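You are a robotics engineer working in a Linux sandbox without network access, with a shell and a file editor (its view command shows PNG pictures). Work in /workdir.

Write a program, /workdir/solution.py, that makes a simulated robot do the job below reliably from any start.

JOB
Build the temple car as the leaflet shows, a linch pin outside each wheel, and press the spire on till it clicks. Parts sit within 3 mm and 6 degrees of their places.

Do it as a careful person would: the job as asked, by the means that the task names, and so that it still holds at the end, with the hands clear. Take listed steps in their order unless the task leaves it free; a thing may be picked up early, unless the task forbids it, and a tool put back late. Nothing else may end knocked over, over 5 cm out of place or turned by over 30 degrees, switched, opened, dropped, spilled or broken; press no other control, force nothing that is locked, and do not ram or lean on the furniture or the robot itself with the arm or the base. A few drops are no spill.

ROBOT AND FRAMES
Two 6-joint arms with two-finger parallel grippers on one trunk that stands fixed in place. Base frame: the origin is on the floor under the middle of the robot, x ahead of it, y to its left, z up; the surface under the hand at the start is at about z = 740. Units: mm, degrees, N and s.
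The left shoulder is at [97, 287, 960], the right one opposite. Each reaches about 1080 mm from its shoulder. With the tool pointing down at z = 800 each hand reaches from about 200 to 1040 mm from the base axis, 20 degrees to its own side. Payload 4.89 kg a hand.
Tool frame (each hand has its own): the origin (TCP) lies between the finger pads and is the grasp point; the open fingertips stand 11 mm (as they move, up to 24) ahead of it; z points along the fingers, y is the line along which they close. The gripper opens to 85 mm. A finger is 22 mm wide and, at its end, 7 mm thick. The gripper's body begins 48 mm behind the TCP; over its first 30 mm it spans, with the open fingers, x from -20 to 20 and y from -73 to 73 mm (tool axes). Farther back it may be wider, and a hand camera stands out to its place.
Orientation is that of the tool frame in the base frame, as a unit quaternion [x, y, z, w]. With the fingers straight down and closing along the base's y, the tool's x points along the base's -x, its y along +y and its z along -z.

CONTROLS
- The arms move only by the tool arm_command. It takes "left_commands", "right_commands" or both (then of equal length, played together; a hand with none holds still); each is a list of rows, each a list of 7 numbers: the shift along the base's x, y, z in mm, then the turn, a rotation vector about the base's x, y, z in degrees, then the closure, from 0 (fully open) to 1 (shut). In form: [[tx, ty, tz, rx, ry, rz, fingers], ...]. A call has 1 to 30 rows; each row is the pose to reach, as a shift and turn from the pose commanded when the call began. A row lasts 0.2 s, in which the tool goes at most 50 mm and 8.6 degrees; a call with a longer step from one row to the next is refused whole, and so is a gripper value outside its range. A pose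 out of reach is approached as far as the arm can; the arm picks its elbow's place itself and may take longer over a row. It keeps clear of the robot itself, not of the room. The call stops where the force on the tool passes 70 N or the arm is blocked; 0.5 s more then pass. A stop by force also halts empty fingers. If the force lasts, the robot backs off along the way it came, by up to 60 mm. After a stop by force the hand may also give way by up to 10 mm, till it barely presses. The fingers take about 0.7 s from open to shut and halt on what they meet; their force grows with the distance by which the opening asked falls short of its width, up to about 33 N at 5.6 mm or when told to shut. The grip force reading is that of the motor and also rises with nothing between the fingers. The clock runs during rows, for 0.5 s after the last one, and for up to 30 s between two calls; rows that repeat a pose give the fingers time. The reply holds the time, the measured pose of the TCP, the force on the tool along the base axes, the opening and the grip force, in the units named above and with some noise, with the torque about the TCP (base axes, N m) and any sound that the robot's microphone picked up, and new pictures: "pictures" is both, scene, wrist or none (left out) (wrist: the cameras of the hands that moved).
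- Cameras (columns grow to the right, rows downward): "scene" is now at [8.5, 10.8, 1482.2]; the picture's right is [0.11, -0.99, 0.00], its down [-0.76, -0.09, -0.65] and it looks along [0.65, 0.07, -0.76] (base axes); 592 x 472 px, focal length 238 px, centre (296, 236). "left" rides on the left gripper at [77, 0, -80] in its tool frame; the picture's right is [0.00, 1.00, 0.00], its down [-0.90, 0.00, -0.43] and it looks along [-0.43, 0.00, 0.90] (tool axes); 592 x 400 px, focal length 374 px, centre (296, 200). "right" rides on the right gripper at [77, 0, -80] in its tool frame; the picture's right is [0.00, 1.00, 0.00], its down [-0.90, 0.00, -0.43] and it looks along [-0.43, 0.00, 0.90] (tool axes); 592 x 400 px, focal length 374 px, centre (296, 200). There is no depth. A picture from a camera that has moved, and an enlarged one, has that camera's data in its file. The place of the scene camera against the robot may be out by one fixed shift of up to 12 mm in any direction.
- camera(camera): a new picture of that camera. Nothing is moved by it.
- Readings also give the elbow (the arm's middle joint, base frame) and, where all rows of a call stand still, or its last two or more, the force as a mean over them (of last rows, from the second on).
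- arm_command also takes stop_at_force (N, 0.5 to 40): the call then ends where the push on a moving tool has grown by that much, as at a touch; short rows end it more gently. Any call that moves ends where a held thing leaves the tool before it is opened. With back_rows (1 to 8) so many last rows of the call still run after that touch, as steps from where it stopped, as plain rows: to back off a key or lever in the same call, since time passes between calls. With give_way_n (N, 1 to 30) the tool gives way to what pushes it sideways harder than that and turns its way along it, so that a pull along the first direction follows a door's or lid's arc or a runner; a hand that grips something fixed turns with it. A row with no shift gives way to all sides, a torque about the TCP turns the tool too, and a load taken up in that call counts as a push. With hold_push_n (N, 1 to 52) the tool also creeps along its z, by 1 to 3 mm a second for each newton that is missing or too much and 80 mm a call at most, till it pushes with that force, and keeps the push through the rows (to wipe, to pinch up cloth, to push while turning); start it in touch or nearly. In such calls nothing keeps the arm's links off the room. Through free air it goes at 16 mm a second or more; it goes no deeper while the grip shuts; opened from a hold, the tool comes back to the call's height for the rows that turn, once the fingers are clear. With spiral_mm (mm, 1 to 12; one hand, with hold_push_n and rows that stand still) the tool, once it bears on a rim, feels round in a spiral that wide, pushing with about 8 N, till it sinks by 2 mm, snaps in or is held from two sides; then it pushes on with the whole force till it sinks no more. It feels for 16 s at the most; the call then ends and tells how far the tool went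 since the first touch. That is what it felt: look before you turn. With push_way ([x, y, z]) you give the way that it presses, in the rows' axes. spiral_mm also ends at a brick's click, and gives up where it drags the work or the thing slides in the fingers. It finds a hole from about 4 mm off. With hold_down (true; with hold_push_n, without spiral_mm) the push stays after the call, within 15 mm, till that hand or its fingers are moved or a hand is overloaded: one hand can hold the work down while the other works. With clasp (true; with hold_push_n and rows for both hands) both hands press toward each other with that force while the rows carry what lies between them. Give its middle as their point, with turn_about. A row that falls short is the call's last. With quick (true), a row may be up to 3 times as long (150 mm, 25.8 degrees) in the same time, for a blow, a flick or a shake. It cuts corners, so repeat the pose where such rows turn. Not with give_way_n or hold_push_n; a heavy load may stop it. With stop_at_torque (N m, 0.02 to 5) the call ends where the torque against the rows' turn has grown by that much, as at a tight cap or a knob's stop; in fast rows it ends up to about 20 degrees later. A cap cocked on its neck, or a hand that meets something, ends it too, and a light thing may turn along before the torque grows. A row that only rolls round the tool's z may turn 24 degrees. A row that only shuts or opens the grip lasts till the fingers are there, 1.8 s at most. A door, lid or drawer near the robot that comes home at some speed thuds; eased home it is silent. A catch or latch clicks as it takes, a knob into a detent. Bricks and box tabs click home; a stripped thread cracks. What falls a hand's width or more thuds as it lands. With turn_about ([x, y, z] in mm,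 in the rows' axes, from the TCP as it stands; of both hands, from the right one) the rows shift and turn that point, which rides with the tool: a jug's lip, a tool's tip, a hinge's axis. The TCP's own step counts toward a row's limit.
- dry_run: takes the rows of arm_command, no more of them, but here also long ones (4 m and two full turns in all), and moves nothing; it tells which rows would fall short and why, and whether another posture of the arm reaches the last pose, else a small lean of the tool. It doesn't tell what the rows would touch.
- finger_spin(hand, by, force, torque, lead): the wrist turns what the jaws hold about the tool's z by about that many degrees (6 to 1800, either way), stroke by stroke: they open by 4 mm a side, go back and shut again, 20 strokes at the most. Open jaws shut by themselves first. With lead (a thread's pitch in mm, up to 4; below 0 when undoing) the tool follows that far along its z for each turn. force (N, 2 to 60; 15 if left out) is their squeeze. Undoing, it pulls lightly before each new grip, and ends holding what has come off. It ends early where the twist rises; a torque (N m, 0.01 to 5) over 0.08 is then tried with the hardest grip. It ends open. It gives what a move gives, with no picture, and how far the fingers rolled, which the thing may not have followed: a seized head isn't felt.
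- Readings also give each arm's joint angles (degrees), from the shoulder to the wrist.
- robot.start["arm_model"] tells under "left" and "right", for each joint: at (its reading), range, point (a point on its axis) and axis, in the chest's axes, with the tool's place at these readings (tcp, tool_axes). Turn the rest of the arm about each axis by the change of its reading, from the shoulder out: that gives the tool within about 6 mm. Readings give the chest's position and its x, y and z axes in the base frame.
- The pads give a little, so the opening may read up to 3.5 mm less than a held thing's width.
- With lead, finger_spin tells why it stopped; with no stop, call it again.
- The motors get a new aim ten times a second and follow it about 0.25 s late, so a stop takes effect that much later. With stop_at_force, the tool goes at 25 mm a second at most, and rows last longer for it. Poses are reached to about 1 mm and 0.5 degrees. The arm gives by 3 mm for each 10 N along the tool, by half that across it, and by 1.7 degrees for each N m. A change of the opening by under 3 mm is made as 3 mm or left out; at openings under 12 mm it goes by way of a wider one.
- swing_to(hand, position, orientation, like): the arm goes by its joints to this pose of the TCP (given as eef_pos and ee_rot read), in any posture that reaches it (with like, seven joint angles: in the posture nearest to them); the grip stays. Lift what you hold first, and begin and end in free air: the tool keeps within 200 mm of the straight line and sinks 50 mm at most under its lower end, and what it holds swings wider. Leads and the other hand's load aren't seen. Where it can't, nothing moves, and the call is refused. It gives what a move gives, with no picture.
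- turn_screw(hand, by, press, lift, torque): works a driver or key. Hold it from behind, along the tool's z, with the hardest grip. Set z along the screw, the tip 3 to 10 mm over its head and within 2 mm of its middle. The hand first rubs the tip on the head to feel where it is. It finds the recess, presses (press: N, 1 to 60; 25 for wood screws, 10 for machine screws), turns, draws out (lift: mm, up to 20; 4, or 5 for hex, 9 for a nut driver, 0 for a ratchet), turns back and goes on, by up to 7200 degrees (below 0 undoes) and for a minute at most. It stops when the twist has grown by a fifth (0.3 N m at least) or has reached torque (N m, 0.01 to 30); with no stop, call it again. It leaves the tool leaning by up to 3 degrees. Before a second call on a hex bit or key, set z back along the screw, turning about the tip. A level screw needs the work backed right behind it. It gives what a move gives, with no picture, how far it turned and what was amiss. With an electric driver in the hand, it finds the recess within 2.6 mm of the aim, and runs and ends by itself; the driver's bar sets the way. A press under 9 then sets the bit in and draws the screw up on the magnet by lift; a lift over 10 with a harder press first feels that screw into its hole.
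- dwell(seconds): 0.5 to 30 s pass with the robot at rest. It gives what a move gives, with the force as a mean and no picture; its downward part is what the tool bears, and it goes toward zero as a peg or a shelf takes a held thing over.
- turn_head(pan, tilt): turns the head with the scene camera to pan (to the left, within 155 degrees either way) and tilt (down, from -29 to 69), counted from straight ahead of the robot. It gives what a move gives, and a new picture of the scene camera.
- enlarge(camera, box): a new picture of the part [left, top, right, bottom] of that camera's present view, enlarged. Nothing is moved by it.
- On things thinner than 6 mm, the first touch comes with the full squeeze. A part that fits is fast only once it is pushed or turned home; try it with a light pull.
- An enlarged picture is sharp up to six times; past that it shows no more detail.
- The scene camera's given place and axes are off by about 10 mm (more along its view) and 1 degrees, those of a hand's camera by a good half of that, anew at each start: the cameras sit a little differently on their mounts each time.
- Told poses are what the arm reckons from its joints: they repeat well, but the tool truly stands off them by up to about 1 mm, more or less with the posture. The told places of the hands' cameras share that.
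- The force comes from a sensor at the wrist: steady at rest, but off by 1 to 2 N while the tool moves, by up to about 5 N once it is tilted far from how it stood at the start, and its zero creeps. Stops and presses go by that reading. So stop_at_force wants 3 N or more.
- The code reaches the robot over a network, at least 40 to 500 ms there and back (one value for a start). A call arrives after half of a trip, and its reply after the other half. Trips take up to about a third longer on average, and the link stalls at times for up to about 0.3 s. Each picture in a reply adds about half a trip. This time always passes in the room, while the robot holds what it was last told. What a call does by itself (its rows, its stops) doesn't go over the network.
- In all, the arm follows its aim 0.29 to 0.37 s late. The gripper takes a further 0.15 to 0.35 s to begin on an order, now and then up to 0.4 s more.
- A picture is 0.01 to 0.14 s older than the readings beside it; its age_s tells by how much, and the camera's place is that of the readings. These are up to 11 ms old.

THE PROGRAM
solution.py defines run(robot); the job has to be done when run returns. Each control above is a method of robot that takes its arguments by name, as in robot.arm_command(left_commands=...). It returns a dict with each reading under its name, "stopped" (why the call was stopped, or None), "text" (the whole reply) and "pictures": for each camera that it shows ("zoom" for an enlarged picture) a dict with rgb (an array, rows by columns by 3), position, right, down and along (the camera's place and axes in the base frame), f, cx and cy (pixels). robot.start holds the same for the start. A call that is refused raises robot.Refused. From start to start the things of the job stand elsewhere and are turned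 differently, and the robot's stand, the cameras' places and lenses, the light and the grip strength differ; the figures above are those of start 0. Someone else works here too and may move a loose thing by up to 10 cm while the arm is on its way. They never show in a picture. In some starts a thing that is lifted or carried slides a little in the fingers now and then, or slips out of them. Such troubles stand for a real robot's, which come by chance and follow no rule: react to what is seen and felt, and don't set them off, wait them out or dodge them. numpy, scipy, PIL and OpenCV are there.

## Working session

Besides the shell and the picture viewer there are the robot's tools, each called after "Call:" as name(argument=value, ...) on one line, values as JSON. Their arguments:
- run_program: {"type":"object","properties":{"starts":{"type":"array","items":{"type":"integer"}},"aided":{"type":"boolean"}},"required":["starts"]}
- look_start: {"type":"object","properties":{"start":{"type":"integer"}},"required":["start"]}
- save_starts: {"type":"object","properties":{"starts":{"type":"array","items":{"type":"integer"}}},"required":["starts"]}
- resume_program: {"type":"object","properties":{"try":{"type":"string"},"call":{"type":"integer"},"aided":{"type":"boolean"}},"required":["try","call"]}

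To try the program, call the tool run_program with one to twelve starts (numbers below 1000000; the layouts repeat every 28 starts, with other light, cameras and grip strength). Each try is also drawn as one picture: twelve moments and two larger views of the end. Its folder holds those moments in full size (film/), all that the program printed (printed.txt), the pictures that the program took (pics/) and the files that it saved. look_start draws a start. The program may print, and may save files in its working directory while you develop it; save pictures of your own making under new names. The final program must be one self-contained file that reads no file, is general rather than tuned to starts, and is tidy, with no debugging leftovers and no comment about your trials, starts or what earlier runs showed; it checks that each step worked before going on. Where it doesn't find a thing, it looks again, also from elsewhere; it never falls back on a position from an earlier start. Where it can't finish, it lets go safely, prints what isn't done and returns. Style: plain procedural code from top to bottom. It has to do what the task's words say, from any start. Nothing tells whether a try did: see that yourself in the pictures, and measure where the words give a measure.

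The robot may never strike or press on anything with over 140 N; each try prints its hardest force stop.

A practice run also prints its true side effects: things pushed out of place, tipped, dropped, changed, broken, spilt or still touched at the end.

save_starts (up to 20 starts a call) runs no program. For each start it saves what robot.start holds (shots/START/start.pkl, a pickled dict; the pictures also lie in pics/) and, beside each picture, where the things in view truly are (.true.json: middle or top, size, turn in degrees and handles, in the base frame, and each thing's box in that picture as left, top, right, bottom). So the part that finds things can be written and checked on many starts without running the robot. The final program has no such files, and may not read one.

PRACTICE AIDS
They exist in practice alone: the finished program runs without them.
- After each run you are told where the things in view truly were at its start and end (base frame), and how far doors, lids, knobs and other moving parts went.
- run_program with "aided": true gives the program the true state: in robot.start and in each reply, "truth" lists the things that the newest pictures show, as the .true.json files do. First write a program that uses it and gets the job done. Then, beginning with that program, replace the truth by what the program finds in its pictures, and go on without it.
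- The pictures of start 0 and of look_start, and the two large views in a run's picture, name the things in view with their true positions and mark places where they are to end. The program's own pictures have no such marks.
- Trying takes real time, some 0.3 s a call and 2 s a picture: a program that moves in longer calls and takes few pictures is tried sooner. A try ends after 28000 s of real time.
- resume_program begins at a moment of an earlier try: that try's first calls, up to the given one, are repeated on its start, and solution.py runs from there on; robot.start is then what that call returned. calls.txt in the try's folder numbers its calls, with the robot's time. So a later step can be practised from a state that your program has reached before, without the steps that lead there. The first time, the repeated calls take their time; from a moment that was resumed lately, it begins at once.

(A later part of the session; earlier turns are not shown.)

```bash
cd /workdir/dev/src; cat 30_vision.py 40_arms.py 50_motion.py
```

```text
# ---------------------------------------------------------------- pictures

def make_view(picture, fix, balance):
    """A picture with its camera pose, corrected by the calibration `fix`."""
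    told = pose(np.array([picture['right'], picture['down'], picture['along']], float).T, picture['position'])
    u, _, vt = np.linalg.svd(told[:3, :3])
    told[:3, :3] = u @ vt
    return Bag(rgb=np.asarray(picture['rgb']), told=told, T=told @ fix, balance=balance, colours=None, fingers=[],
               f=float(picture['f']), c=np.array([picture['cx'], picture['cy']], float))


def project(view, points):
    p = (np.asarray(points, float) - view.T[:3, 3]) @ view.T[:3, :3]
    return view.c + view.f * p[..., :2] / np.maximum(p[..., 2:], 1.0)


def rays_of(view, pixels):
    d = np.concatenate([(pixels - view.c) / view.f, np.ones((len(pixels), 1))], 1) @ view.T[:3, :3].T
    return d / np.linalg.norm(d, axis=1, keepdims=True)


def on_level(view, pixels, z):
    d = rays_of(view, np.atleast_2d(np.asarray(pixels, float)))
    return view.T[:3, 3] + d * (z - view.T[2, 3]) / d[:, 2:]


def inside(view, pixels, margin=0):
    height, width = view.rgb.shape[:2]
    return ((pixels >= margin) & (pixels <= (width - margin, height - margin))).all(-1)


def sample(image, pixels):
    q = (pixels - 0.5).astype(np.float32)
    return cv2.remap(image, q[..., 0], q[..., 1], cv2.INTER_LINEAR, borderMode=cv2.BORDER_REPLICATE)


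def ramp(x, a, b):
    return np.clip((x - a) / (b - a), 0, 1)


def grey_balance(rgb):
    """Channel gains that make the table top, the commonest pale colour, a neutral grey."""
    p = rgb[::4, ::4].reshape(-1, 3).astype(np.float32) + 1
    p = p[(p.min(1) > 50) & (p.max(1) < 235) & (p.min(1) > 0.72 * p.max(1))]
    if len(p) < 200:
        return np.ones(3, np.float32)
    return 1 / np.median(p / p.mean(1, keepdims=True), axis=0)


def colours_of(view):
    """For each colour class a map of how well each pixel fits it, from 0 to 1."""
    if view.colours is None:
        view.smooth = cv2.GaussianBlur(view.rgb.astype(np.float32) * (view.balance / 255), (0, 0), 0.7)
        hue, saturation, value = cv2.split(cv2.cvtColor(view.smooth, cv2.COLOR_RGB2HSV))
        hue = np.where(hue > 270, hue - 360, hue)
        s = saturation * value / (value + 0.07)
        warm = ramp(hue, 12, 22) * ramp(hue, 70, 55)
        plain = ramp(s, 0.22, 0.1)
        pale = value[(plain > 0.9) & (value > 0.2)]
        grey = view.grey = np.median(pale) if len(pale) > 500 else 0.5
        bright = ramp(value / grey, 1.05, 1.35)
        maps = np.zeros((8,) + hue.shape, np.float32)
        maps[RED] = ramp(hue, -40, -25) * ramp(hue, 22, 12) * ramp(s, 0.16, 0.36)
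        maps[GREEN] = ramp(hue, 65, 90) * ramp(hue, 190, 170) * ramp(s, 0.12, 0.3)
        maps[GOLD] = warm * ramp(s, 0.38, 0.58)
        maps[WOOD] = warm * ramp(s, 0.1, 0.24) * ramp(s, 0.72, 0.55)
        maps[CREAM] = np.maximum(warm * ramp(s, 0.07, 0.16), bright) * ramp(s, 0.5, 0.33)
        maps[DARK] = ramp(value / grey, 0.6, 0.3)
        maps[PLAIN] = plain
        view.colours = maps
    return view.colours


# ---------------------------------------------------------------- fitting a shape to the edges in pictures

def visible_edges(view, thing, others):
    """Edge points of a thing that show in the view, with the colours to expect on both sides."""
    eye = view.T[:3, 3]
    points, tangents = outline_points(thing.shape, apply(inverse(thing.T), eye))
    world = apply(thing.T, points)
    pixels = project(view, world)
    along = project(view, world + 0.1 * tangents @ thing.T[:3, :3].T) - pixels
    length = np.linalg.norm(along, axis=1)
    far = np.linalg.norm(world - eye, axis=1)
    keep = inside(view, pixels, 4) & (length > 0.015 * view.f / far)
    points, pixels, far = points[keep], pixels[keep], far[keep]
    normals = along[keep][:, ::-1] * (1, -1) / length[keep, None]

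    def sides(things, offset):
        both = np.concatenate([pixels - offset[:, None] * normals, pixels + offset[:, None] * normals])
        depth, colour = cast_all(things, eye, rays_of(view, both))
        return depth.reshape(2, -1) - far, colour.reshape(2, -1)

    depth, colour = sides([thing], 0.02 * view.f / far)
    keep = (np.abs(depth.min(0)) < 1.8) & (colour[0] != colour[1])
    points, pixels, normals, far, own = points[keep], pixels[keep], normals[keep], far[keep], colour[:, keep]
    owned = np.abs(depth[:, keep]) < 1.8
    depth, colour = sides([thing] + list(others) + view.fingers, np.maximum(1.5, 0.4 * view.f / far))
    keep = (depth.min(0) > -5) & (colour[0] != colour[1]) & ((colour == own) | ~owned).all(0)
    keep &= (colour.min(0) != GREEN) | (colour.max(0) != DARK)
    return Bag(points=points[keep], normals=normals[keep], colour=colour[:, keep], owned=owned[:, keep])


def match_edges(view, edges, T, reach):
    """Looks along each edge's normal, up to `reach` mm, for the expected change of colour."""
    world = apply(T, edges.points)
    pixels = project(view, world)
    scale = view.f / np.linalg.norm(world.mean(0) - view.T[:3, 3])
    step = max(0.7, reach * scale / 16)
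    half, flank = int(np.ceil(max(reach * scale, 2.5) / step)), int(np.clip(0.9 * scale / step, 3, 6))
    offsets = np.arange(-half - 2 * flank, half + 2 * flank + 1) * step
    line = pixels[:, None] + offsets[None, :, None] * edges.normals[:, None]
    aside = edges.normals[:, None, ::-1] * (1, -1)
    maps = colours_of(view)
    rgb = sum(sample(view.smooth, line + k * aside) for k in (-1, 0, 1)) / 3
    fits = np.stack([sample(m, line) for m in maps])
    rows = np.arange(len(pixels))
    value = rgb.max(2)
    fits[HOLE] = ramp(value / (value.max(1, keepdims=True) + 1e-3), 0.95, 0.6)
    fits[GREEN] = np.maximum(fits[GREEN], 0.7 * ramp(value / view.grey, 0.2, 0.1))
    own = [fits[edges.colour[k], rows] * edges.owned[k][:, None] for k in (0, 1)]
    total = np.pad(np.cumsum(own[1] - own[0], 1), ((0, 0), (1, 0)))
    middle = np.arange(2 * flank, 2 * flank + 2 * half + 1)
    score = (total[:, middle + flank + 1] - total[:, middle + 1] - total[:, middle] + total[:, middle - flank]) / flank
    score /= np.maximum(1, edges.owned.sum(0) * 0.7)[:, None]
    best = middle[(score * np.exp(-0.35 * (offsets[middle] / offsets[middle[-1]]) ** 2)).argmax(1)]
    strength = score[rows, best - middle[0]]
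    window = rgb[rows[:, None], best[:, None] + np.arange(-flank - 1, flank + 2)]
    contrast = window[:, -2:].mean(1) - window[:, :2].mean(1)
    rise = np.maximum(((window[:, 2:] - window[:, :-2]) * contrast[:, None]).sum(2), 0)
    rise = np.maximum(rise - 0.4 * rise.max(1, keepdims=True), 0) + 1e-9
    found = offsets[best] + step * (rise * np.arange(-flank, flank + 1)).sum(1) / rise.sum(1)
    target = pixels + found[:, None] * edges.normals
    weight = ramp(strength, 0.2, 0.55) * ramp(np.linalg.norm(contrast, axis=1), 0.03, 0.1) * inside(view, target, 2)
    return target, weight


def edge_terms(view, edges, T, target, pivot):
    """Distances (mm) of the edges from their matches, and their change with a small shift and turn."""
    world = apply(T, edges.points)
    local = apply(inverse(view.T), world)
    error = ((project(view, world) - target) * edges.normals).sum(1) * local[:, 2] / view.f
    push = np.c_[edges.normals, -(edges.normals * local[:, :2]).sum(1) / local[:, 2]] @ view.T[:3, :3].T
    return error, np.c_[push, np.cross(world - pivot, push)]


def stiffness(shifts, turns, axes=np.eye(3)):
    """Prior weights for a pose that is known to within these mm and degrees along the given axes."""
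    K = np.zeros((6, 6))
    K[:3, :3] = axes @ np.diag(np.asarray(shifts, float) ** -2) @ axes.T
    K[3:, 3:] = axes @ np.diag(np.radians(turns) ** -2.0) @ axes.T
    return K


def robust(error, weight, reach):
    return weight * np.maximum(1 - (error / max(0.7, reach)) ** 2, 0) ** 2 / max(0.4, 0.4 * reach) ** 2


def fit(thing, views, prior, others=(), reaches=(6, 3, 1.5, 0.8)):
    """The pose near thing.T that fits the views best, with the share of its edges found there."""
    trial = Bag(shape=thing.shape, T=thing.T.copy(), share=0.0, count=0, certainty=np.zeros((6, 6)))
    home = apply(thing.T, thing.shape.centre)
    for reach in reaches:
        seen = [(view, visible_edges(view, trial, others)) for view in views]
        seen = [(view, edges) for view, edges in seen if len(edges.points) > 5]
        if not seen:
            trial.share, trial.count = 0.0, 0
            break
        for _ in range(2):
            matches = [match_edges(view, edges, trial.T, reach) for view, edges in seen]
            weight = np.concatenate([w for _, w in matches])
            for _ in range(4):
                pivot = apply(trial.T, thing.shape.centre)
                terms = [edge_terms(v, e, trial.T, m[0], pivot) for (v, e), m in zip(seen, matches)]
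                error, J = (np.concatenate(t) for t in zip(*terms))
                w = robust(error, weight, reach * 1.2)
                away = np.r_[pivot - home, rotation_vector(trial.T @ inverse(thing.T))]
                trial.certainty = J.T @ (J * w[:, None])
                d = -np.linalg.solve(trial.certainty + prior, J.T @ (w * error) + prior @ away)
                trial.T = shift(d[:3]) @ about(pivot, rotation(d[3:])) @ trial.T
        grain = np.concatenate([np.full(len(e.points), np.linalg.norm(home - v.T[:3, 3]) / v.f) for v, e in seen])
        trial.share, trial.count = float(np.mean((weight > 0.3) & (np.abs(error) < 0.5 + grain))), len(error)
    return trial


def solve_mount(views, fits, T, doubt):
    """The camera correction and the body's level pose, its height within `doubt`, that reconcile single views."""
    centre = SHAPES['body'].centre
    posture = np.diag([0.35 ** 2] * 3 + [np.radians(0.08) ** 2] * 3)
    seen = [inverse(view.T) @ found.T for view, found in zip(views, fits)]
    weights = [np.linalg.cholesky(np.linalg.inv(np.linalg.inv(found.certainty + 1e-3 * np.eye(6)) + posture)).T
               for found in fits]

    def unpack(x):
        return shift(x[:3]) @ rotation(x[3:6]), shift(x[6:9]) @ about(T[:3, 3], turn('z', x[9])) @ T

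    def errors(x):
        fix, body = unpack(x)
        out = [x[:3] / 6, x[3:6] / np.radians(0.8), x[8:9] / doubt]
        for view, M, W in zip(views, seen, weights):
            there = view.told @ fix @ M
            out.append(W @ np.r_[apply(there, centre) - apply(body, centre), rotation_vector(there @ inverse(body))])
        return np.concatenate(out)

    return unpack(least_squares(errors, np.zeros(10), loss='soft_l1', f_scale=2, x_scale='jac').x)
# ---------------------------------------------------------------- the arms' reach and the room that they take

HANDS = ('left', 'right')
SHOULDER = np.array([60.0, 420.0, 960.0])
UPPER_ARM, FOREARM, WRIST_OFFSET, WRIST_LINK, TOOL_LENGTH = 425.0, 392.2, 133.5, 100.0, 242.0
JOINT_LOW = np.array([-120, -70, 14, -20, 25, -171])
JOINT_HIGH = np.array([120, 100, 155, 205, 155, 171])
MIRROR = np.diag([1.0, -1.0, 1.0, 1.0])
FULL_OPENING = 85.2
CAMERA = shift(77, 0, -80) @ turn('y', -25.46) @ turn('z', 90)


def other(hand):
    return 'right' if hand == 'left' else 'left'


def side(hand):
    return 1 if hand == 'left' else -1


def solve_arm(hand, T):
    """Joint angles and the points from elbow to wrist for a tool pose, or None out of reach."""
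    if hand == 'right':
        T = MIRROR @ T @ MIRROR
    x, z = T[:3, 0], T[:3, 2]
    wrist = T[:3, 3] - TOOL_LENGTH * z - SHOULDER
    radius = np.hypot(wrist[0], wrist[1])
    if radius < 2 * WRIST_OFFSET:
        return None
    bearing = np.arctan2(wrist[1], wrist[0]) + np.arcsin(WRIST_OFFSET / radius)
    out, across = np.array([np.cos(bearing), np.sin(bearing), 0]), np.array([-np.sin(bearing), np.cos(bearing), 0])
    if abs(z @ across) > 0.99:
        return None
    link = unit(np.array([-z[2] * across[1], z[2] * across[0], z[0] * across[1] - z[1] * across[0]]))
    knee = wrist - WRIST_LINK * link
    far, high = knee @ out, knee[2]
    cosine = (far ** 2 + high ** 2 - UPPER_ARM ** 2 - FOREARM ** 2) / (2 * UPPER_ARM * FOREARM)
    if abs(cosine) > 1:
        return None
    bend = np.arccos(cosine)
    lift = np.arctan2(far, high) - np.arctan2(FOREARM * np.sin(bend), UPPER_ARM + FOREARM * cosine)
    joints = np.degrees([-bearing, lift, bend, lift + bend + np.pi / 2 - np.arctan2(link @ out, link[2]),
                         np.pi / 2 + np.arcsin(z @ across), np.arctan2(-link @ T[:3, 1], -link @ x)])
    elbow = UPPER_ARM * (np.sin(lift) * out + np.cos(lift) * Z)
    points = SHOULDER + np.array([elbow, knee + WRIST_OFFSET * across, knee, wrist, wrist + 70 * z])
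    return Bag(joints=joints, points=points * (1, side(hand), 1))


def reaches(hand, T, spare=0):
    arm = solve_arm(hand, T)
    return arm is not None and (arm.joints > JOINT_LOW + spare).all() and (arm.joints < JOINT_HIGH - spare).all()


def tool_axes(hand, joints):
    """The tool's orientation at these joint angles."""
    q = joints
    T = turn('z', -q[0]) @ turn('y', q[1] + q[2] - q[3]) @ turn('x', q[4] - 90) @ turn('z', q[5]) @ downward(180)
    return (T if hand == 'left' else MIRROR @ T @ MIRROR)[:3, :3]


def fingertip(width):
    """How far the fingertips stand ahead of the TCP at an opening."""
    return float(np.interp(width, [0, 12, 30, 42, 57, 72, 85], [24, 24.4, 23.7, 22.3, 19.6, 15.7, 11.2]))


def finger_blocks(width, opening=None):
    """The fingers in tool axes, over their whole stroke from `width` to `opening`."""
    inner, outer = width / 2, (opening or width) / 2
    front, back = fingertip(width), fingertip(opening or width)
    blocks = []
    for s in (1, -1):
        blocks += [block((-11, 11), sorted((s * inner, s * (outer + 7))), (back - 38, front), DARK),
                   block((-8, 8), sorted((s * (inner + 6), s * (outer + 13.5))), (back - 45, front - 6), DARK),
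                   block((-14.5, 14.5), sorted((s * inner, s * (outer + 14))), (back - 59, front - 38), DARK),
                   block((-13, 13), sorted((s * inner, s * (outer + 33))), (back - 59, front - 44), DARK)]
    return np.array(blocks)


def hand_blocks(width, opening=None):
    linkage = 67 + (opening or width) / 9
    return np.r_[finger_blocks(width, opening), [
        block((-20, 20), (-linkage, linkage), (-100, -48), DARK),
        block((-20, 20), (6, linkage), (-48, fingertip(width) - 58), DARK),
        block((-20, 20), (-linkage, -6), (-48, fingertip(width) - 58), DARK),
        block((-39, 39), (-39, 39), (-200, -98), DARK),
        block((-58, -30), (-20, 20), (-126, -83), DARK),
        block((38, 100), (-19, 19), (-130, -81), DARK)]]


def block_corners(blocks):
    return blocks[:, [[i, j, k] for i in (0, 3) for j in (1, 4) for k in (2, 5)]].reshape(-1, 3)


def block_gaps(blocks, points):
    """How far each point is from the blocks, up to 40 mm; all in the same axes."""
    gaps = np.full(len(points), 40.0)
    near = ((points > blocks[:, :3].min(0) - 40) & (points < blocks[:, 3:6].max(0) + 40)).all(1)
    p = points[near][:, None]
    d = np.maximum(np.maximum(blocks[:, :3] - p, p - blocks[:, 3:6]), 0)
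    gaps[near] = np.minimum(40, np.sqrt(np.einsum('ijk,ijk->ij', d, d).min(1)))
    return gaps


def block_gap(blocks, points):
    return float(block_gaps(blocks, points).min(initial=40))


def swept(blocks, way):
    """The room that blocks take while they move along a way."""
    return blocks + np.r_[np.minimum(way, 0), np.maximum(way, 0), 0]


def arm_gap(hand, T, points):
    """The least distance of forearm and wrist from the table and from points."""
    arm = solve_arm(hand, T)
    if arm is None:
        return -100.0
    gap = arm.points[:, 2].min() - S.table.z
    points = points[points[:, 2] > arm.points[:, 2].min() - 110]
    for a, b in zip(arm.points[:-1], arm.points[1:]):
        if len(points):
            s = np.clip((points - a) @ (b - a) / ((b - a) @ (b - a)), 0, 1)
            gap = min(gap, np.linalg.norm(points - a - s[:, None] * (b - a), axis=1).min())
    return gap - 62


def cloud(things, near=None, within=330):
    """Surface points of the things, as far as they lie near a place."""
    points = np.concatenate([apply(t.T, t.shape.skin) for t in things] + [np.zeros((0, 3))])
    return points if near is None else points[np.linalg.norm(points - near, axis=1) < within]


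def hand_cloud(hand, T, width):
    """Points on a hand and its wrist, as an obstacle for the other one."""
    points = apply(T, skin_points(Bag(lathes=[], blocks=hand_blocks(width)), 4))
    joints = solve_arm(hand, T).points
    ball = np.array([(i, j, k) for i in (-1, 0, 1) for j in (-1, 0, 1) for k in (-1, 0, 1) if i or j or k], float)
    ball *= 45 / np.linalg.norm(ball, axis=1, keepdims=True)
    along = np.concatenate([np.linspace(a, b, 8) for a, b in zip(joints[:-1], joints[1:])])
    return np.r_[points, (along[:, None] + ball).reshape(-1, 3)]


def thinned(points, cell=7.0):
    keys = np.floor(points / cell).astype(np.int64) @ np.array([1, 1 << 12, 1 << 24])
    return points[np.unique(keys, return_index=True)[1]]
# ---------------------------------------------------------------- moving

S = Bag()


class Trouble(Exception):
    """A step did not go as planned."""


def note(reply):
    S.readings.update(reply)
    heard = str(reply.get('heard', ''))
    S.clicked = 'pop' not in heard and (S.clicked or 'snap' in heard or 'click' in heard)
    return reply


def tool(hand):
    return pose(Rotation.from_quat(S.readings[hand + '_ee_rot']).as_matrix(), S.readings[hand + '_eef_pos'])


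def width_of(hand):
    return S.readings[hand + '_grip_width']


def force_on(hand):
    return np.array(S.readings[hand + '_ft_force'], float)


def between(A, B, share):
    T = rotation(share * rotation_vector(B @ inverse(A))) @ A
    T[:3, 3] = A[:3, 3] + share * (B[:3, 3] - A[:3, 3])
    return T


def distance(A, B):
    return float(np.linalg.norm(A[:3, 3] - B[:3, 3]))


def turned(A, B):
    return float(np.degrees(np.linalg.norm(rotation_vector(B @ inverse(A)))))


def straight(A, B, step=44):
    count = int(np.ceil(max(distance(A, B) / step, turned(A, B) / min(7.5, step), 1e-6)))
    return [between(A, B, (k + 1) / count) for k in range(count)]


def by_joints(hand, A, B, step=44):
    """A straight way for the TCP, on which the wrist turns the way round that its joints allow."""
    a, b = solve_arm(hand, A), solve_arm(hand, B)
    if a is None or b is None:
        return straight(A, B, step)

    def at(share):
        return pose(tool_axes(hand, a.joints + share * (b.joints - a.joints)),
                    A[:3, 3] + share * (B[:3, 3] - A[:3, 3]))

    rate = 8 * max(turned(at(k / 8), at((k + 1) / 8)) for k in range(8))
    count = int(np.ceil(max(distance(A, B), rate * 5.9, 1e-6) / step))
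    return [at((k + 1) / count) for k in range(count)]


def play(ways, settle=2, **options):
    """Plays a list of tool poses for each given hand, in as many calls as that takes."""
    length = max(len(way) for way in ways.values()) + settle
    ways = {hand: way + way[-1:] * (length - len(way)) for hand, way in ways.items()}
    done = 0
    while done < length:
        end = done + 1
        while end < min(length, done + 30) and all(turned(S.aim[h], way[end]) < 160 for h, way in ways.items()):
            end += 1
        commands = {hand + '_commands': [
            [*map(float, T[:3, 3] - S.aim[hand][:3, 3]),
             *map(float, np.degrees(rotation_vector(T @ inverse(S.aim[hand])))), max(0.0, 1 - S.opening[hand] / FULL_OPENING)]
            for T in way[done:end]] for hand, way in ways.items()}
        reply = note(S.robot.arm_command(**commands, **options))
        for hand, way in ways.items():
            trust = 1.0 if reply['stopped'] or distance(way[end - 1], tool(hand)) > 4 else 0.4 * (end == length)
            S.aim[hand] = between(way[end - 1], tool(hand), trust)
        for hand in HANDS:
            if S.held[hand]:
                S.held[hand].T = tool(hand) @ S.held[hand].hold
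        if reply['stopped']:
            break
        done = end
    return reply


def follow(ways, settle=2):
    """Plays ways through free air, where nothing should stop the hands."""
    stopped = play(ways, settle)['stopped']
    if stopped:
        raise Trouble(stopped)


def glide(hand, T, step=20, settle=2):
    follow({hand: straight(S.aim[hand], T, step)}, settle)


def feel(hand, stops, force, step=5):
    """Goes straight from stop to stop unless it meets something. Tells whether it did."""
    way = [T for A, B in zip([S.aim[hand]] + stops, stops) for T in straight(A, B, step)]
    return bool(play({hand: way}, 1, stop_at_force=force)['stopped'])


def set_fingers(hand, opening):
    S.opening[hand] = float(np.clip(opening, 0, FULL_OPENING))
    play({hand: [S.aim[hand]]}, 1)


def surroundings(hand, without=()):
    """Points on all that this hand has to keep clear of."""
    things = [t for t in S.things if t is not S.held[hand] and t not in without]
    return np.r_[cloud(things), hand_cloud(other(hand), tool(other(hand)), width_of(other(hand)))]


def load_block(hold, shape):
    """The room that a held thing takes, in tool axes."""
    points = apply(hold, shape.skin)
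    return np.r_[points.min(0), points.max(0), DARK][None]


def room(hand, T, blocks, points):
    """How far the hand, with these blocks, and its arm stay from the points and the table."""
    return min(block_gap(blocks, apply(inverse(T), points)), arm_gap(hand, T, points) + 10,
               apply(T, block_corners(blocks))[:, 2].min() - S.table.z + 4)


def blocks_of(hand):
    held = S.held[hand]
    if held:
        return np.r_[hand_blocks(width_of(hand)), load_block(held.hold, held.shape)]
    return hand_blocks(*sorted((width_of(hand), S.opening[hand])))


def route(hand, goal):
    """The lowest clear way to a pose: straight, or up, across and down. It is slow where room is short."""
    start, blocks, points = S.aim[hand], blocks_of(hand), thinned(surroundings(hand), 5)
    ends = [(T, min(0.6 * gap, gap - 1)) for T in (start, goal) for gap in [room(hand, T, blocks, points)]]

    def leg(A, B):
        way, owed = [], 0
        for T in by_joints(hand, A, B, 10.9):
            gap = room(hand, T, blocks, points) if reaches(hand, T, -4) else -100
            if gap < min(24, *(least + np.hypot(*(T - end)[:2, 3]) / 3 for end, least in ends)):
                return None
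            owed += 1 if gap > 25 else 2 if gap > 10 else 4
            if owed > 4:
                way.append(last)
                owed = 1 if gap > 25 else 2 if gap > 10 else 4
            last = T
        return way + [B]

    way = leg(start, goal)
    if way:
        return way
    for z in np.arange(min(start[2, 3], goal[2, 3]) + 25, S.table.z + 480, 25):
        A, B = (shift(0, 0, max(0, z - T[2, 3])) @ T for T in (start, goal))
        for pull in (0, 60, 140):
            C, D = (shift(pull * unit((SHOULDER * (1, side(hand), 1) - T[:3, 3]) * (1, 1, 0))) @ T for T in (A, B))
            stops, way = [start, A] + ([C, D] if pull else []) + [B, goal], []
            for P, Q in zip(stops[:-1], stops[1:]):
                steps = leg(P, Q) if distance(P, Q) + turned(P, Q) > 0.5 else []
                if steps is None:
                    break
                way += steps + steps[-1:]
            else:
                return way[:-1]
    raise Trouble('no clear way for the %s hand' % hand)


def rest_pose(hand):
    return shift(430, side(hand) * 560, S.table.z + 270) @ downward(180)


def travel(hand, goal, opening=None, alone=True):
    """Takes a hand through free air to a pose; the other one first gets out of the way."""
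    if alone and distance(S.aim[other(hand)], rest_pose(other(hand))) > 10:
        travel(other(hand), rest_pose(other(hand)), alone=False)
    if opening is not None:
        S.opening[hand] = float(min(opening, FULL_OPENING))
    follow({hand: route(hand, goal)})
```

```bash
cd /workdir/dev/src; cat 55_finding.py 60_looking.py
```

```text
# ---------------------------------------------------------------- finding things

def new_thing(name, T):
    return Bag(name=name, shape=SHAPES[name], T=T, state='fixed' if name in RACKS + ('leaflet',) else 'loose',
               share=0.0, tries=0)


def middle(thing):
    return apply(thing.T, thing.shape.centre)


def resting(name, tilt, yaw, place):
    """The pose of a thing that rests on the table with its middle over a place."""
    T = turn('z', yaw) @ turn('y', tilt) @ shift(-SHAPES[name].centre)
    lift = 2 if name == 'pillar' and tilt == 0 else 0
    return shift(place[0], place[1], S.table.z + lift - apply(T, SHAPES[name].skin)[:, 2].min()) @ T


def on_table(points, margin=0):
    return (np.abs(apply(inverse(S.table.T), points)[..., :2]) < S.table.half - margin).all(-1)


def outline_table(view):
    """Sets the outline of the table's grey top from a scene picture."""
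    grid = np.stack(np.meshgrid(np.arange(250, 1600, 4.0), np.arange(-1100, 1100, 4.0), [S.table.z]), -1)[:, :, 0]
    rgb = cv2.GaussianBlur(sample(view.rgb, project(view, grid)).astype(np.float32), (0, 0), 1) + 1
    value = rgb.mean(2)
    tint = rgb / value[..., None]
    ahead = (np.abs(grid[..., 0] - 750) < 250) & (np.abs(grid[..., 1]) < 550) & (np.ptp(tint, axis=2) < 0.45)
    if ahead.sum() < 4000:
        raise Trouble('the table is not in view')
    value /= np.median(value[ahead])
    grey = (np.abs(tint - np.median(tint[ahead], axis=0)).max(2) < 0.09) & (value > 0.4) & (value < 1.33)
    labels = ndimage.label(ndimage.binary_opening(grey, np.ones((5, 5))))[0]
    top = grid[(np.bincount(labels[ahead], minlength=labels.max() + 1) > 400)[labels] & (labels > 0)]
    if not len(top):
        raise Trouble('the table is not in view')
    ticks = np.arange(-1500, 1800, 8.0)

    def profiles(yaw):
        return [ndimage.gaussian_filter1d(np.histogram(along, ticks)[0] * 1.0, 1)
                for along in apply(turn('z', -yaw), top).T[:2]]

    yaw = max(np.arange(-20.25, 21, 0.5), key=lambda a: sum((np.diff(p) ** 2).sum() for p in profiles(a)))
    ends = np.array([ticks[np.flatnonzero(p > 0.45 * np.percentile(p[p > 1], 75))[[0, -1]] + (0, 1)]
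                     for p in profiles(yaw)])
    S.table.T, S.table.half = turn('z', yaw) @ shift(*ends.mean(1), S.table.z), np.ptp(ends, axis=1) / 2


def find_leaflet(views, centre, span):
    """The leaning board whose border is brightest against what lies around it, within a span of a place."""
    edge = [(0, y, 0, 0, 0, 1) for y in np.linspace(-200, 200, 20)]
    edge += [(0, s * 215, z, 0, -s, 0) for s in (1, -1) for z in np.linspace(10, 280, 10)]
    points, inward = np.array(edge, float)[:, :3], np.array(edge, float)[:, 3:]
    whites = [cv2.morphologyEx((view.rgb * view.balance).min(2).astype(np.float32), cv2.MORPH_CLOSE, np.ones((5, 5)))
              for view in views]
    best, yaws = np.array(centre, float), np.arange(-21, 22, 3)
    for step in (8, 3):
        ticks = np.arange(-span, span + 1, step)
        places = best + np.stack(np.meshgrid(ticks, ticks, [0]), -1).reshape(-1, 3)
        scores = np.zeros((len(yaws), len(places)))
        for score, yaw in zip(scores, yaws):
            T = turn('z', yaw) @ turn('y', LEAFLET_LEAN)
            for view, white in zip(views, whites):
                on, off = (project(view, places[:, None] + apply(T, points + s * (step + 2) * inward)) for s in (1, -1))
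                contrast = np.log((sample(white, on) + 30) / (sample(white, off) + 30)).clip(-0.25, 0.25)
                score += (contrast * inside(view, on) * inside(view, off)).sum(1)
        i, k = np.unravel_index(scores.argmax(), scores.shape)
        best, yaw, yaws, span = places[k], yaws[i], yaws[i] + np.arange(-3, 3.1, 0.75), 12
    TRACE('leaflet', best.round(), yaw, scores.max().round(1))
    return new_thing('leaflet', shift(best) @ turn('z', yaw) @ turn('y', LEAFLET_LEAN))


def cover(view, mask, thing, margin):
    """Marks the pixels that a thing takes up."""
    points = apply(thing.T, thing.shape.skin)
    ahead = (points - view.T[:3, 3]) @ view.T[:3, 2]
    pixels = project(view, points[ahead > 20])
    shown = inside(view, pixels, 0.01)
    if shown.any():
        marks = np.ones(mask.shape, np.uint8)
        marks[tuple(pixels[shown].astype(int).T[::-1])] = 0
        scale = view.f / np.percentile(ahead[ahead > 20][shown], 20)
        mask |= cv2.distanceTransform(marks, cv2.DIST_L2, 3) <= (2 + margin) * scale + 1


def unexplained(view):
    """The pixels in which new things may show: over the table, and clear of all that is known."""
    maps = colours_of(view)
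    height, width = maps.shape[1:]
    pixels = np.stack(np.meshgrid(np.arange(width) + 0.5, np.arange(height) + 0.5), -1).reshape(-1, 2)
    places = on_level(view, pixels, S.table.z)
    known = np.zeros((height, width), bool)
    for thing in S.things + view.fingers:
        cover(view, known, thing, 0.5)
    for leaflet in named('leaflet', 'fixed'):
        behind = apply(inverse(leaflet.T), places).reshape(height, width, 3)
        known |= (behind[..., 0] > 0) & (np.abs(behind[..., 1]) < 228)
    top = on_table(places, 45).reshape(height, width).astype(np.uint8)
    near = on_table(places, -45).reshape(height, width)
    labels = ndimage.label(ndimage.binary_opening(near & ~known & (maps[PLAIN] > 0.7), np.ones((5, 5))))[0]
    bare = (np.bincount(labels.ravel()) > 0.04 * labels.size)[labels] & (labels > 0)
    if bare.any():
        cv2.fillConvexPoly(top, cv2.convexHull(cv2.findNonZero(bare.astype(np.uint8))), 1)
    return ((top > 0) | near & (maps[GREEN] > 0.5) & (maps[DARK] < 0.9)) & ~known


def gains(view):
    """For each colour class: how much each pixel speaks for (1) or against (-1) a thing of that colour."""
    if not hasattr(view, 'gains'):
        maps = colours_of(view)
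        fits = maps.copy()
        for due, seen, share in ((GOLD, WOOD, 0.65), (WOOD, GOLD, 0.4), (CREAM, WOOD, 0.6), (WOOD, CREAM, 0.4)):
            fits[due] = np.maximum(fits[due], share * maps[seen])
        view.gains = (1.5 * fits - 0.5 - 0.5 * maps[PLAIN] * (1 - fits)) * (1 - maps[DARK] * (1 - fits))
        view.gains[[DARK, PLAIN, HOLE]] = 0
    return view.gains


def stencil(view, shape, T, others=()):
    """Pixels on a thing, the colours due there, and the area in square mm that each stands for."""
    eye = view.T[:3, 3]
    skin = project(view, apply(T, shape.skin[::7]))
    low, high = skin.min(0), skin.max(0)
    ticks = (np.arange(20) + 0.5) / 20
    pixels = low + np.stack(np.meshgrid(ticks, ticks), -1).reshape(-1, 2) * (high - low)
    rays = rays_of(view, pixels)
    depth, colour = cast(shape, T, eye, rays)
    hit = np.isfinite(depth) & (colour < DARK) & (depth < cast_all(others, eye, rays)[0] + 0.5)
    return pixels[hit], colour[hit], np.prod(high - low) / 400 * (np.linalg.norm(apply(T, shape.centre) - eye) / view.f) ** 2


def evidence(view, thing, others=(), mask=None):
    """The area that speaks for a thing at its pose, less that against it, and the area that shows at all."""
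    if (middle(thing) - view.T[:3, 3]) @ view.T[:3, 2] < 40:
        return np.zeros(2)
    pixels, colour, area = stencil(view, thing.shape, thing.T, list(others) + view.fingers)
    shown = inside(view, pixels, 1)
    u, v = pixels[shown].astype(int).T
    weight = np.ones(len(u)) if mask is None else mask[v, u]
    return area * np.array([gains(view)[colour[shown], v, u] @ weight, weight.sum()])


def guesses(view, patch, names):
    """For each way that a thing can rest, the pose that best explains a patch of the picture."""
    v, u = np.nonzero(patch)
    centre = np.array([u.mean(), v.mean()]) + 0.5
    place = on_level(view, centre, S.table.z + 20)[0]
    scale = view.f / np.linalg.norm(place - view.T[:3, 3])
    present = colours_of(view)[:, v, u].sum(1) / scale ** 2
    table = np.pad(gains(view) * view.mask, ((0, 0), (1, 1), (1, 1)))
    closeness = cv2.distanceTransform((~patch).astype(np.uint8), cv2.DIST_L2, 3)
    found = []
    for name in names:
        shape = SHAPES[name]
        step = max(1, round(scale * max(1.5, shape.radius / 14)))
        spots = np.argwhere(closeness[::step, ::step] < 0.45 * shape.radius * scale)[:, ::-1] * step
        for tilt, span in RESTS[name]:
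            best = None
            for yaw in np.arange(0, span or 1, 12):
                T = resting(name, tilt, yaw, place)
                height = apply(T, shape.centre)[2]
                T = resting(name, tilt, yaw, on_level(view, centre, height)[0])
                pixels, colour, area = stencil(view, shape, T)
                if np.minimum(np.bincount(colour, minlength=8) * area, present).sum() < 0.2 * len(colour) * area:
                    break
                q = (spots[:, None] + np.floor(pixels - centre + 1.5).astype(int)).clip(0, np.array(table.shape[:0:-1]) - 1)
                score = table[colour, q[..., 1], q[..., 0]].sum(1) * area
                if best is None or score.max() > best[0]:
                    best = score.max(), name, resting(name, tilt, yaw, on_level(view, spots[score.argmax()] + 0.5, height)[0])
            if best and best[0] > 15:
                found.append(best)
    return sorted(found, key=lambda guess: -guess[0])


def shape_area(thing):
    return np.prod(np.sort(np.ptp(thing.shape.skin, axis=0))[1:])


def neighbours(thing, within=60):
    return [t for t in S.things if t is not thing
            and np.linalg.norm(middle(t) - middle(thing)) < t.shape.radius + thing.shape.radius + within]


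def level_prior(thing, slack=10):
    """A thing on the table may slide and turn, but hardly rise or tilt."""
    round_upright = thing.name not in RACKS + ('body', 'canopy') and abs(thing.T[2, 2]) > 0.9
    return stiffness([slack, slack, 0.01], [0.003, 0.003, 0.1 if round_upright else 15])


def convincing(agreement, share):
    return min(agreement, share) > 0.25 and agreement + share > 0.85


def discover(views, names=tuple(RESTS), near=None, within=150):
    """Adds the things that explain the coloured patches for which nothing known accounts."""
    for view in views:
        view.mask = unexplained(view)
        view.seeds = view.mask & (colours_of(view)[:CREAM].max(0) > 0.5)
    for _ in range(40 * len(views)):
        patches = []
        for view in views:
            count, labels, stats, centres = cv2.connectedComponentsWithStats(view.seeds.astype(np.uint8))
            places = on_level(view, centres, S.table.z + 10)
            areas = stats[:, 4] * (np.linalg.norm(places - view.T[:3, 3], axis=1) / view.f) ** 2
            patches += [(areas[k], view, labels, k) for k in range(1, count) if areas[k] > 60
                        and (near is None or np.linalg.norm((places[k] - near)[:2]) < within)]
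        if not patches:
            return
        _, view, labels, k = max(patches, key=lambda patch: patch[0])
        rivals = guesses(view, labels == k, names)[:4]
        winner, most = None, 0
        for score, name, T in rivals:
            if score < 0.5 * rivals[0][0]:
                break
            thing = new_thing(name, T)
            seeing = [v for v in views if evidence(v, thing, mask=v.mask)[1] > 30]
            found = fit(thing, seeing, level_prior(thing), neighbours(thing), (5, 2.5, 1.2))
            thing.T, thing.share = found.T, found.share
            for_it, shown = sum((evidence(v, thing, mask=v.mask) for v in seeing), np.zeros(2))
            TRACE(name, round(T[2, 2], 1), middle(thing).round(), 'score', round(score), 'for', round(for_it), 'of', round(shown), 'share', round(found.share, 2), found.count)
            if convincing(for_it / max(shown, 0.3 * shape_area(thing)), found.share) and for_it * (0.5 + found.share) > most:
                winner, most = thing, for_it * (0.5 + found.share)
        TRACE('->', winner and winner.name)
        if winner is None:
            view.seeds &= labels != k
            continue
        S.things.append(winner)
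        for v in views:
            known = ~v.mask
            cover(v, known, winner, 0.5)
            v.mask = ~known
            v.seeds &= v.mask


def confirm(view, thing):
    """Refits a thing that should show in the view. Tells whether it is there; None if too little of it shows."""
    others = neighbours(thing, 120)
    if evidence(view, thing, others)[1] < 0.3 * shape_area(thing):
        return None
    found = fit(thing, [view], level_prior(thing, 6), others, (5, 2.5, 1.2, 0.8))
    if found.share < 0.6 and thing.state == 'loose':
        leaning = fit(found, [view], stiffness([4, 4, 3], [8, 8, 8]), others, (4, 2.5, 1.2, 0.8))
        if leaning.share > max(0.7, found.share + 0.2) and apply(leaning.T, thing.shape.skin)[:, 2].min() > S.table.z - 1.5:
            found = leaning
    for_it, shown = evidence(view, found, others)
    TRACE('confirm', thing.name, middle(found).round(1), 'moved', (middle(found) - middle(thing)).round(1), 'agree', for_it / max(shown, 1), 'share', found.share, found.count)
    if not convincing(for_it / max(shown, 1), found.share):
        return False
    thing.T, thing.share = found.T, found.share
    return True


def lose(thing):
    """Strikes a thing off the list, and notes that it has to be looked for."""
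    S.things.remove(thing)
    S.lost.append(thing)


def short_of(name):
    return sum(t.name == name for t in S.things) < sum(slot.name == name for slot in S.slots)


def review(view, near, within=110):
    """Brings the list of things on the table up to date around a place."""
    for thing in [t for t in S.things if t.state in ('loose', 'fixed') and t.name != 'leaflet']:
        if np.linalg.norm((middle(thing) - near)[:2]) < within and confirm(view, thing) is False:
            for_it, shown = evidence(view, thing, neighbours(thing, 120))
            if thing.state == 'loose' or for_it < 0:
                lose(thing)
    discover([view], [name for name in RESTS if name != 'body'], near, within + 30)
# ---------------------------------------------------------------- looking with the hands' cameras

def hand_view(hand, picture):
    """A hand camera's picture, placed where the arm's readings put the camera."""
    view = make_view(picture, np.eye(4), S.balance[hand])
    view.tool = pose(view.told[:3, :3] @ CAMERA[:3, :3].T, tool(hand)[:3, 3])
    view.told = view.tool @ CAMERA
    view.T = view.told @ S.fix[hand]
    view.fingers = [Bag(shape=finger_shape(round(width_of(hand), 1)), T=view.tool)]
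    KEEP(hand, view)
    return view


def finger_shape(width, made={}):
    if width not in made:
        made[width] = solid([], finger_blocks(width))
    return made[width]


def look(hand, points=None):
    """A new picture; with points, an enlarged one of the part that holds them."""
    if points is None:
        return hand_view(hand, note(S.robot.camera(camera=hand))['pictures'][hand])
    lens = S.lens[hand]
    lens.T = tool(hand) @ CAMERA @ S.fix[hand]
    pixels, size = project(lens, points), np.array(lens.rgb.shape[1::-1])
    half = size * np.clip(((np.ptp(pixels, axis=0) + 24) / size).max(), 1 / 5.8, 1) / 2
    centre = np.clip((pixels.min(0) + pixels.max(0)) / 2, half, size - half)
    box = [int(round(x)) for x in (*(centre - half), *(centre + half))]
    return hand_view(hand, note(S.robot.enlarge(camera=hand, box=box))['pictures']['zoom'])


def outward(hand, place, degrees):
    """The turn that makes downward fingers point away from the shoulder, for more reach."""
    return turn(np.cross(place - SHOULDER * (1, side(hand), 1), Z), degrees)


def vantage(hand, target, yaw, far, lean=10, aside=0):
    """A clear pose in reach from which the camera, on the side of `yaw`, sees the target; or None."""
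    blocks, points = blocks_of(hand), thinned(cloud([t for t in S.things if t is not S.held[hand]], target, 600))
    for slant in (0, 15, 30):
        R = outward(hand, target, slant) @ downward(yaw, lean)
        T = shift(target - apply(R @ CAMERA, (aside, -0.06 * far - abs(aside) / 3, far))) @ R
        if reaches(hand, T, 3) and room(hand, T, blocks, points) > 30:
            return T
    return None


def view_of(hand, target, far=260):
    """Takes the camera to where it sees a place, by the shortest turn of the wrist."""
    now = heading(S.aim[hand][:3, 0])
    for extra in (0, 80, 160):
        for yaw in now + np.array([0, 45, -45, 90, -90, 135, -135, 180]):
            T = vantage(hand, target, yaw, far + extra)
            if T is not None:
                travel(hand, T, None if S.held[hand] else FULL_OPENING)
                return look(hand)
    raise Trouble('the %s hand cannot get a view' % hand)


def nearer_hand(place):
    return 'left' if place[1] > 0 else 'right'


def named(name, state='loose'):
    return [t for t in S.things if t.name == name and t.state == state]


def rest_both():
    for hand in sorted(HANDS, key=lambda h: -S.aim[h][2, 3]):
        if distance(S.aim[hand], rest_pose(hand)) > 10:
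            travel(hand, rest_pose(hand), alone=False)


def find_body():
    """Finds table, leaflet and car body in the scene camera's picture, turning the head if need be."""
    for head in (None, (0, 48), (15, 42), (-15, 42)):
        reply = S.robot.camera(camera='scene') if head is None else S.robot.turn_head(pan=head[0], tilt=head[1])
        picture = note(reply)['pictures']['scene']
        view = make_view(picture, np.eye(4), grey_balance(np.asarray(picture['rgb'])))
        KEEP('scene', view)
        try:
            outline_table(view)
        except Trouble:
            continue
        S.things = [find_leaflet([view], S.table.T[:3, 3], 300)]
        discover([view], ['body'])
        del S.things[2:]
        if named('body'):
            return
    survey()
    S.surveys = 0
    if not named('body'):
        raise Trouble('the car body is not found')


def sight_body(hand):
    """Looks at the body from above, wherever it now stands nearby, and takes its pose from that picture."""
    body = S.body
    for far in (300, 420):
        view = view_of(hand, middle(body), far)
        if not S.calibrated[hand]:
            view.balance = S.balance[hand] = grey_balance(view.rgb)
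        known = S.things
        S.things = [t for t in known if t.name == 'leaflet']
        discover([view], ['body'], middle(body), 220)
        found, S.things = named('body'), known
        if found:
            half_turn = turn('z', 180 * (found[0].T[:3, 0] @ body.T[:3, 0] < 0))
            return place_body(levelled(found[0].T @ half_turn))
    raise Trouble('the car body is not where it was seen')


def levelled(T):
    return pose(turn('z', heading(T[:3, 0]))[:3, :3], T[:3, 3])


def place_body(T):
    """Records the body's pose, and with it that of every part on it."""
    S.body.T = T
    for thing in S.things:
        if thing.state == 'mounted':
            thing.T = T @ thing.seat


def touch_deck(hand):
    """The body's pose with the height at which the shut fingers feel its deck; None if they cannot."""
    for y, yaw in [(y, heading(S.aim[hand][:3, 0]) + a) for a in (0, 90, -90, 180) for y in (58, -58)]:
        T = shift(apply(S.body.T, (0, y, DECK + fingertip(0)))) @ downward(yaw)
        if reaches(hand, shift(0, 0, 45) @ T) and room(hand, T, hand_blocks(0), surroundings(hand, [S.body])) > 15:
            travel(hand, shift(0, 0, 45) @ T, 0)
            touched = feel(hand, [shift(0, 0, 6) @ T], 4) or feel(hand, [shift(0, 0, -8) @ T], 3, 1.5)
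            rise = tool(hand)[2, 3] - T[2, 3]
            TRACE('deck', hand, touched, rise, force_on(hand))
            glide(hand, shift(0, 0, 45) @ T, 30, 0)
            return shift(0, 0, rise) @ S.body.T if touched and abs(rise) < 8 else None
    return None


def calibrate(hand):
    """Works out how the camera sits on the hand, from views all round the body and a touch on its deck."""
    for _ in range(3):
        sight_body(hand)
        first = heading(S.aim[hand][:3, 0])
        poses = [vantage(hand, middle(S.body), first + 60 * k, 270, (15, 0, 10)[k % 3], (80, -80)[k % 2])
                 for k in range(6)]
        poses = sorted((T for T in poses if T is not None), key=lambda T: solve_arm(hand, T).joints[5])
        views, fits = [], []
        for T in poses[::1 if solve_arm(hand, S.aim[hand]).joints[5] < 0 else -1]:
            travel(hand, T)
            view = look(hand)
            found = fit(S.body, [view], level_prior(S.body, 20), reaches=(14, 7))
            found = fit(found, [view], stiffness([10, 10, 10], [2, 2, 5]), reaches=(5, 2.5, 1.2, 0.8))
            TRACE('cal', hand, (found.T[:3, 3] - S.body.T[:3, 3]).round(1), round(found.share, 2))
            if found.share > 0.5:
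                views.append(view)
                fits.append(found)
        if len(views) < 3:
            continue
        S.fix[hand], T = solve_mount(views, fits, S.body.T, 3)
        place_body(T)
        touched = touch_deck(hand)
        if touched is not None:
            S.fix[hand], T = solve_mount(views, fits, touched, 0.1)
            place_body(T)
            S.heights.append(T[2, 3])
            S.table.z = float(np.mean(S.heights))
        misses = [np.linalg.norm(apply(v.told @ S.fix[hand] @ inverse(v.T) @ f.T, f.shape.centre) - middle(S.body))
                  for v, f in zip(views, fits)]
        TRACE('fix', hand, S.fix[hand][:3, 3].round(2), np.degrees(rotation_vector(S.fix[hand])).round(2), T[:3, 3].round(2), np.round(misses, 2))
        if max(misses) < 2.5:
            S.calibrated[hand] = True
            return
    raise Trouble('the %s camera could not be calibrated' % hand)


def survey():
    """Looks over the whole table with both hands, and lists afresh what lies on it."""
    rest_both()
    near = apply(S.table.T, (-S.table.half[0], 0, 0))
    yaw, lean, ahead, aside = ((180, 12, 40, 0), (180, -5, -60, 70), (150, 20, 130, -70))[S.surveys % 3]
    height = max(390, max(apply(t.T, t.shape.skin)[:, 2].max() for t in S.things) - S.table.z + 140)
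    views = []
    for row, column in ((0, 1), (0, -1), (1, -1), (1, 1)):
        goals = {}
        for hand in HANDS:
            eye = np.array([near[0] + ahead + 190 * row, near[1] + aside + side(hand) * 310 + column * 155, S.table.z + height])
            for back in range(0, 400, 20):
                R = downward(180 + side(hand) * (180 - yaw), lean - 6 * row - back / 8)
                goals[hand] = shift(eye - (back, 0, 0) - apply(R, CAMERA[:3, 3])) @ R
                if reaches(hand, goals[hand], 3):
                    break
            S.opening[hand] = S.opening[hand] if S.held[hand] else FULL_OPENING
        reply = play({hand: by_joints(hand, S.aim[hand], goals[hand]) for hand in HANDS}, pictures='wrist')
        if reply['stopped']:
            raise Trouble(reply['stopped'])
        views += [hand_view(hand, reply['pictures'][hand]) for hand in HANDS]
    leaflet = find_leaflet(views, named('leaflet', 'fixed')[0].T[:3, 3] * (1, 1, 0) + S.table.z * Z, 40)
    S.things = [leaflet] + [t for t in S.things if t.state not in ('loose', 'fixed')]
    discover(views, [name for name in RESTS if name != 'body' or not S.body])
    S.surveys += 1
    TRACE('survey', *['\n  %s %s tilt %.0f %.2f' % (t.name, middle(t).round(), angle(t.T[:3, 2], Z), t.share) for t in S.things])


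def begin(robot):
    S.robot, S.readings = robot, dict(robot.start)
    S.table, S.things, S.body, S.heights, S.site = Bag(z=740.0), [], None, [], None
    S.slots, S.inspected, S.ready, S.clicked = leaflet_steps(), set(), False, False
    S.lost, S.surveys = [], 0
    S.aim = {hand: tool(hand) for hand in HANDS}
    S.opening = {hand: width_of(hand) for hand in HANDS}
    S.held = {hand: None for hand in HANDS}
    S.fix = {hand: np.eye(4) for hand in HANDS}
    S.calibrated = {hand: False for hand in HANDS}
    S.balance = {hand: np.ones(3, np.float32) for hand in HANDS}
    S.lens = {hand: make_view(robot.start['pictures'][hand], np.eye(4), None) for hand in HANDS}
```

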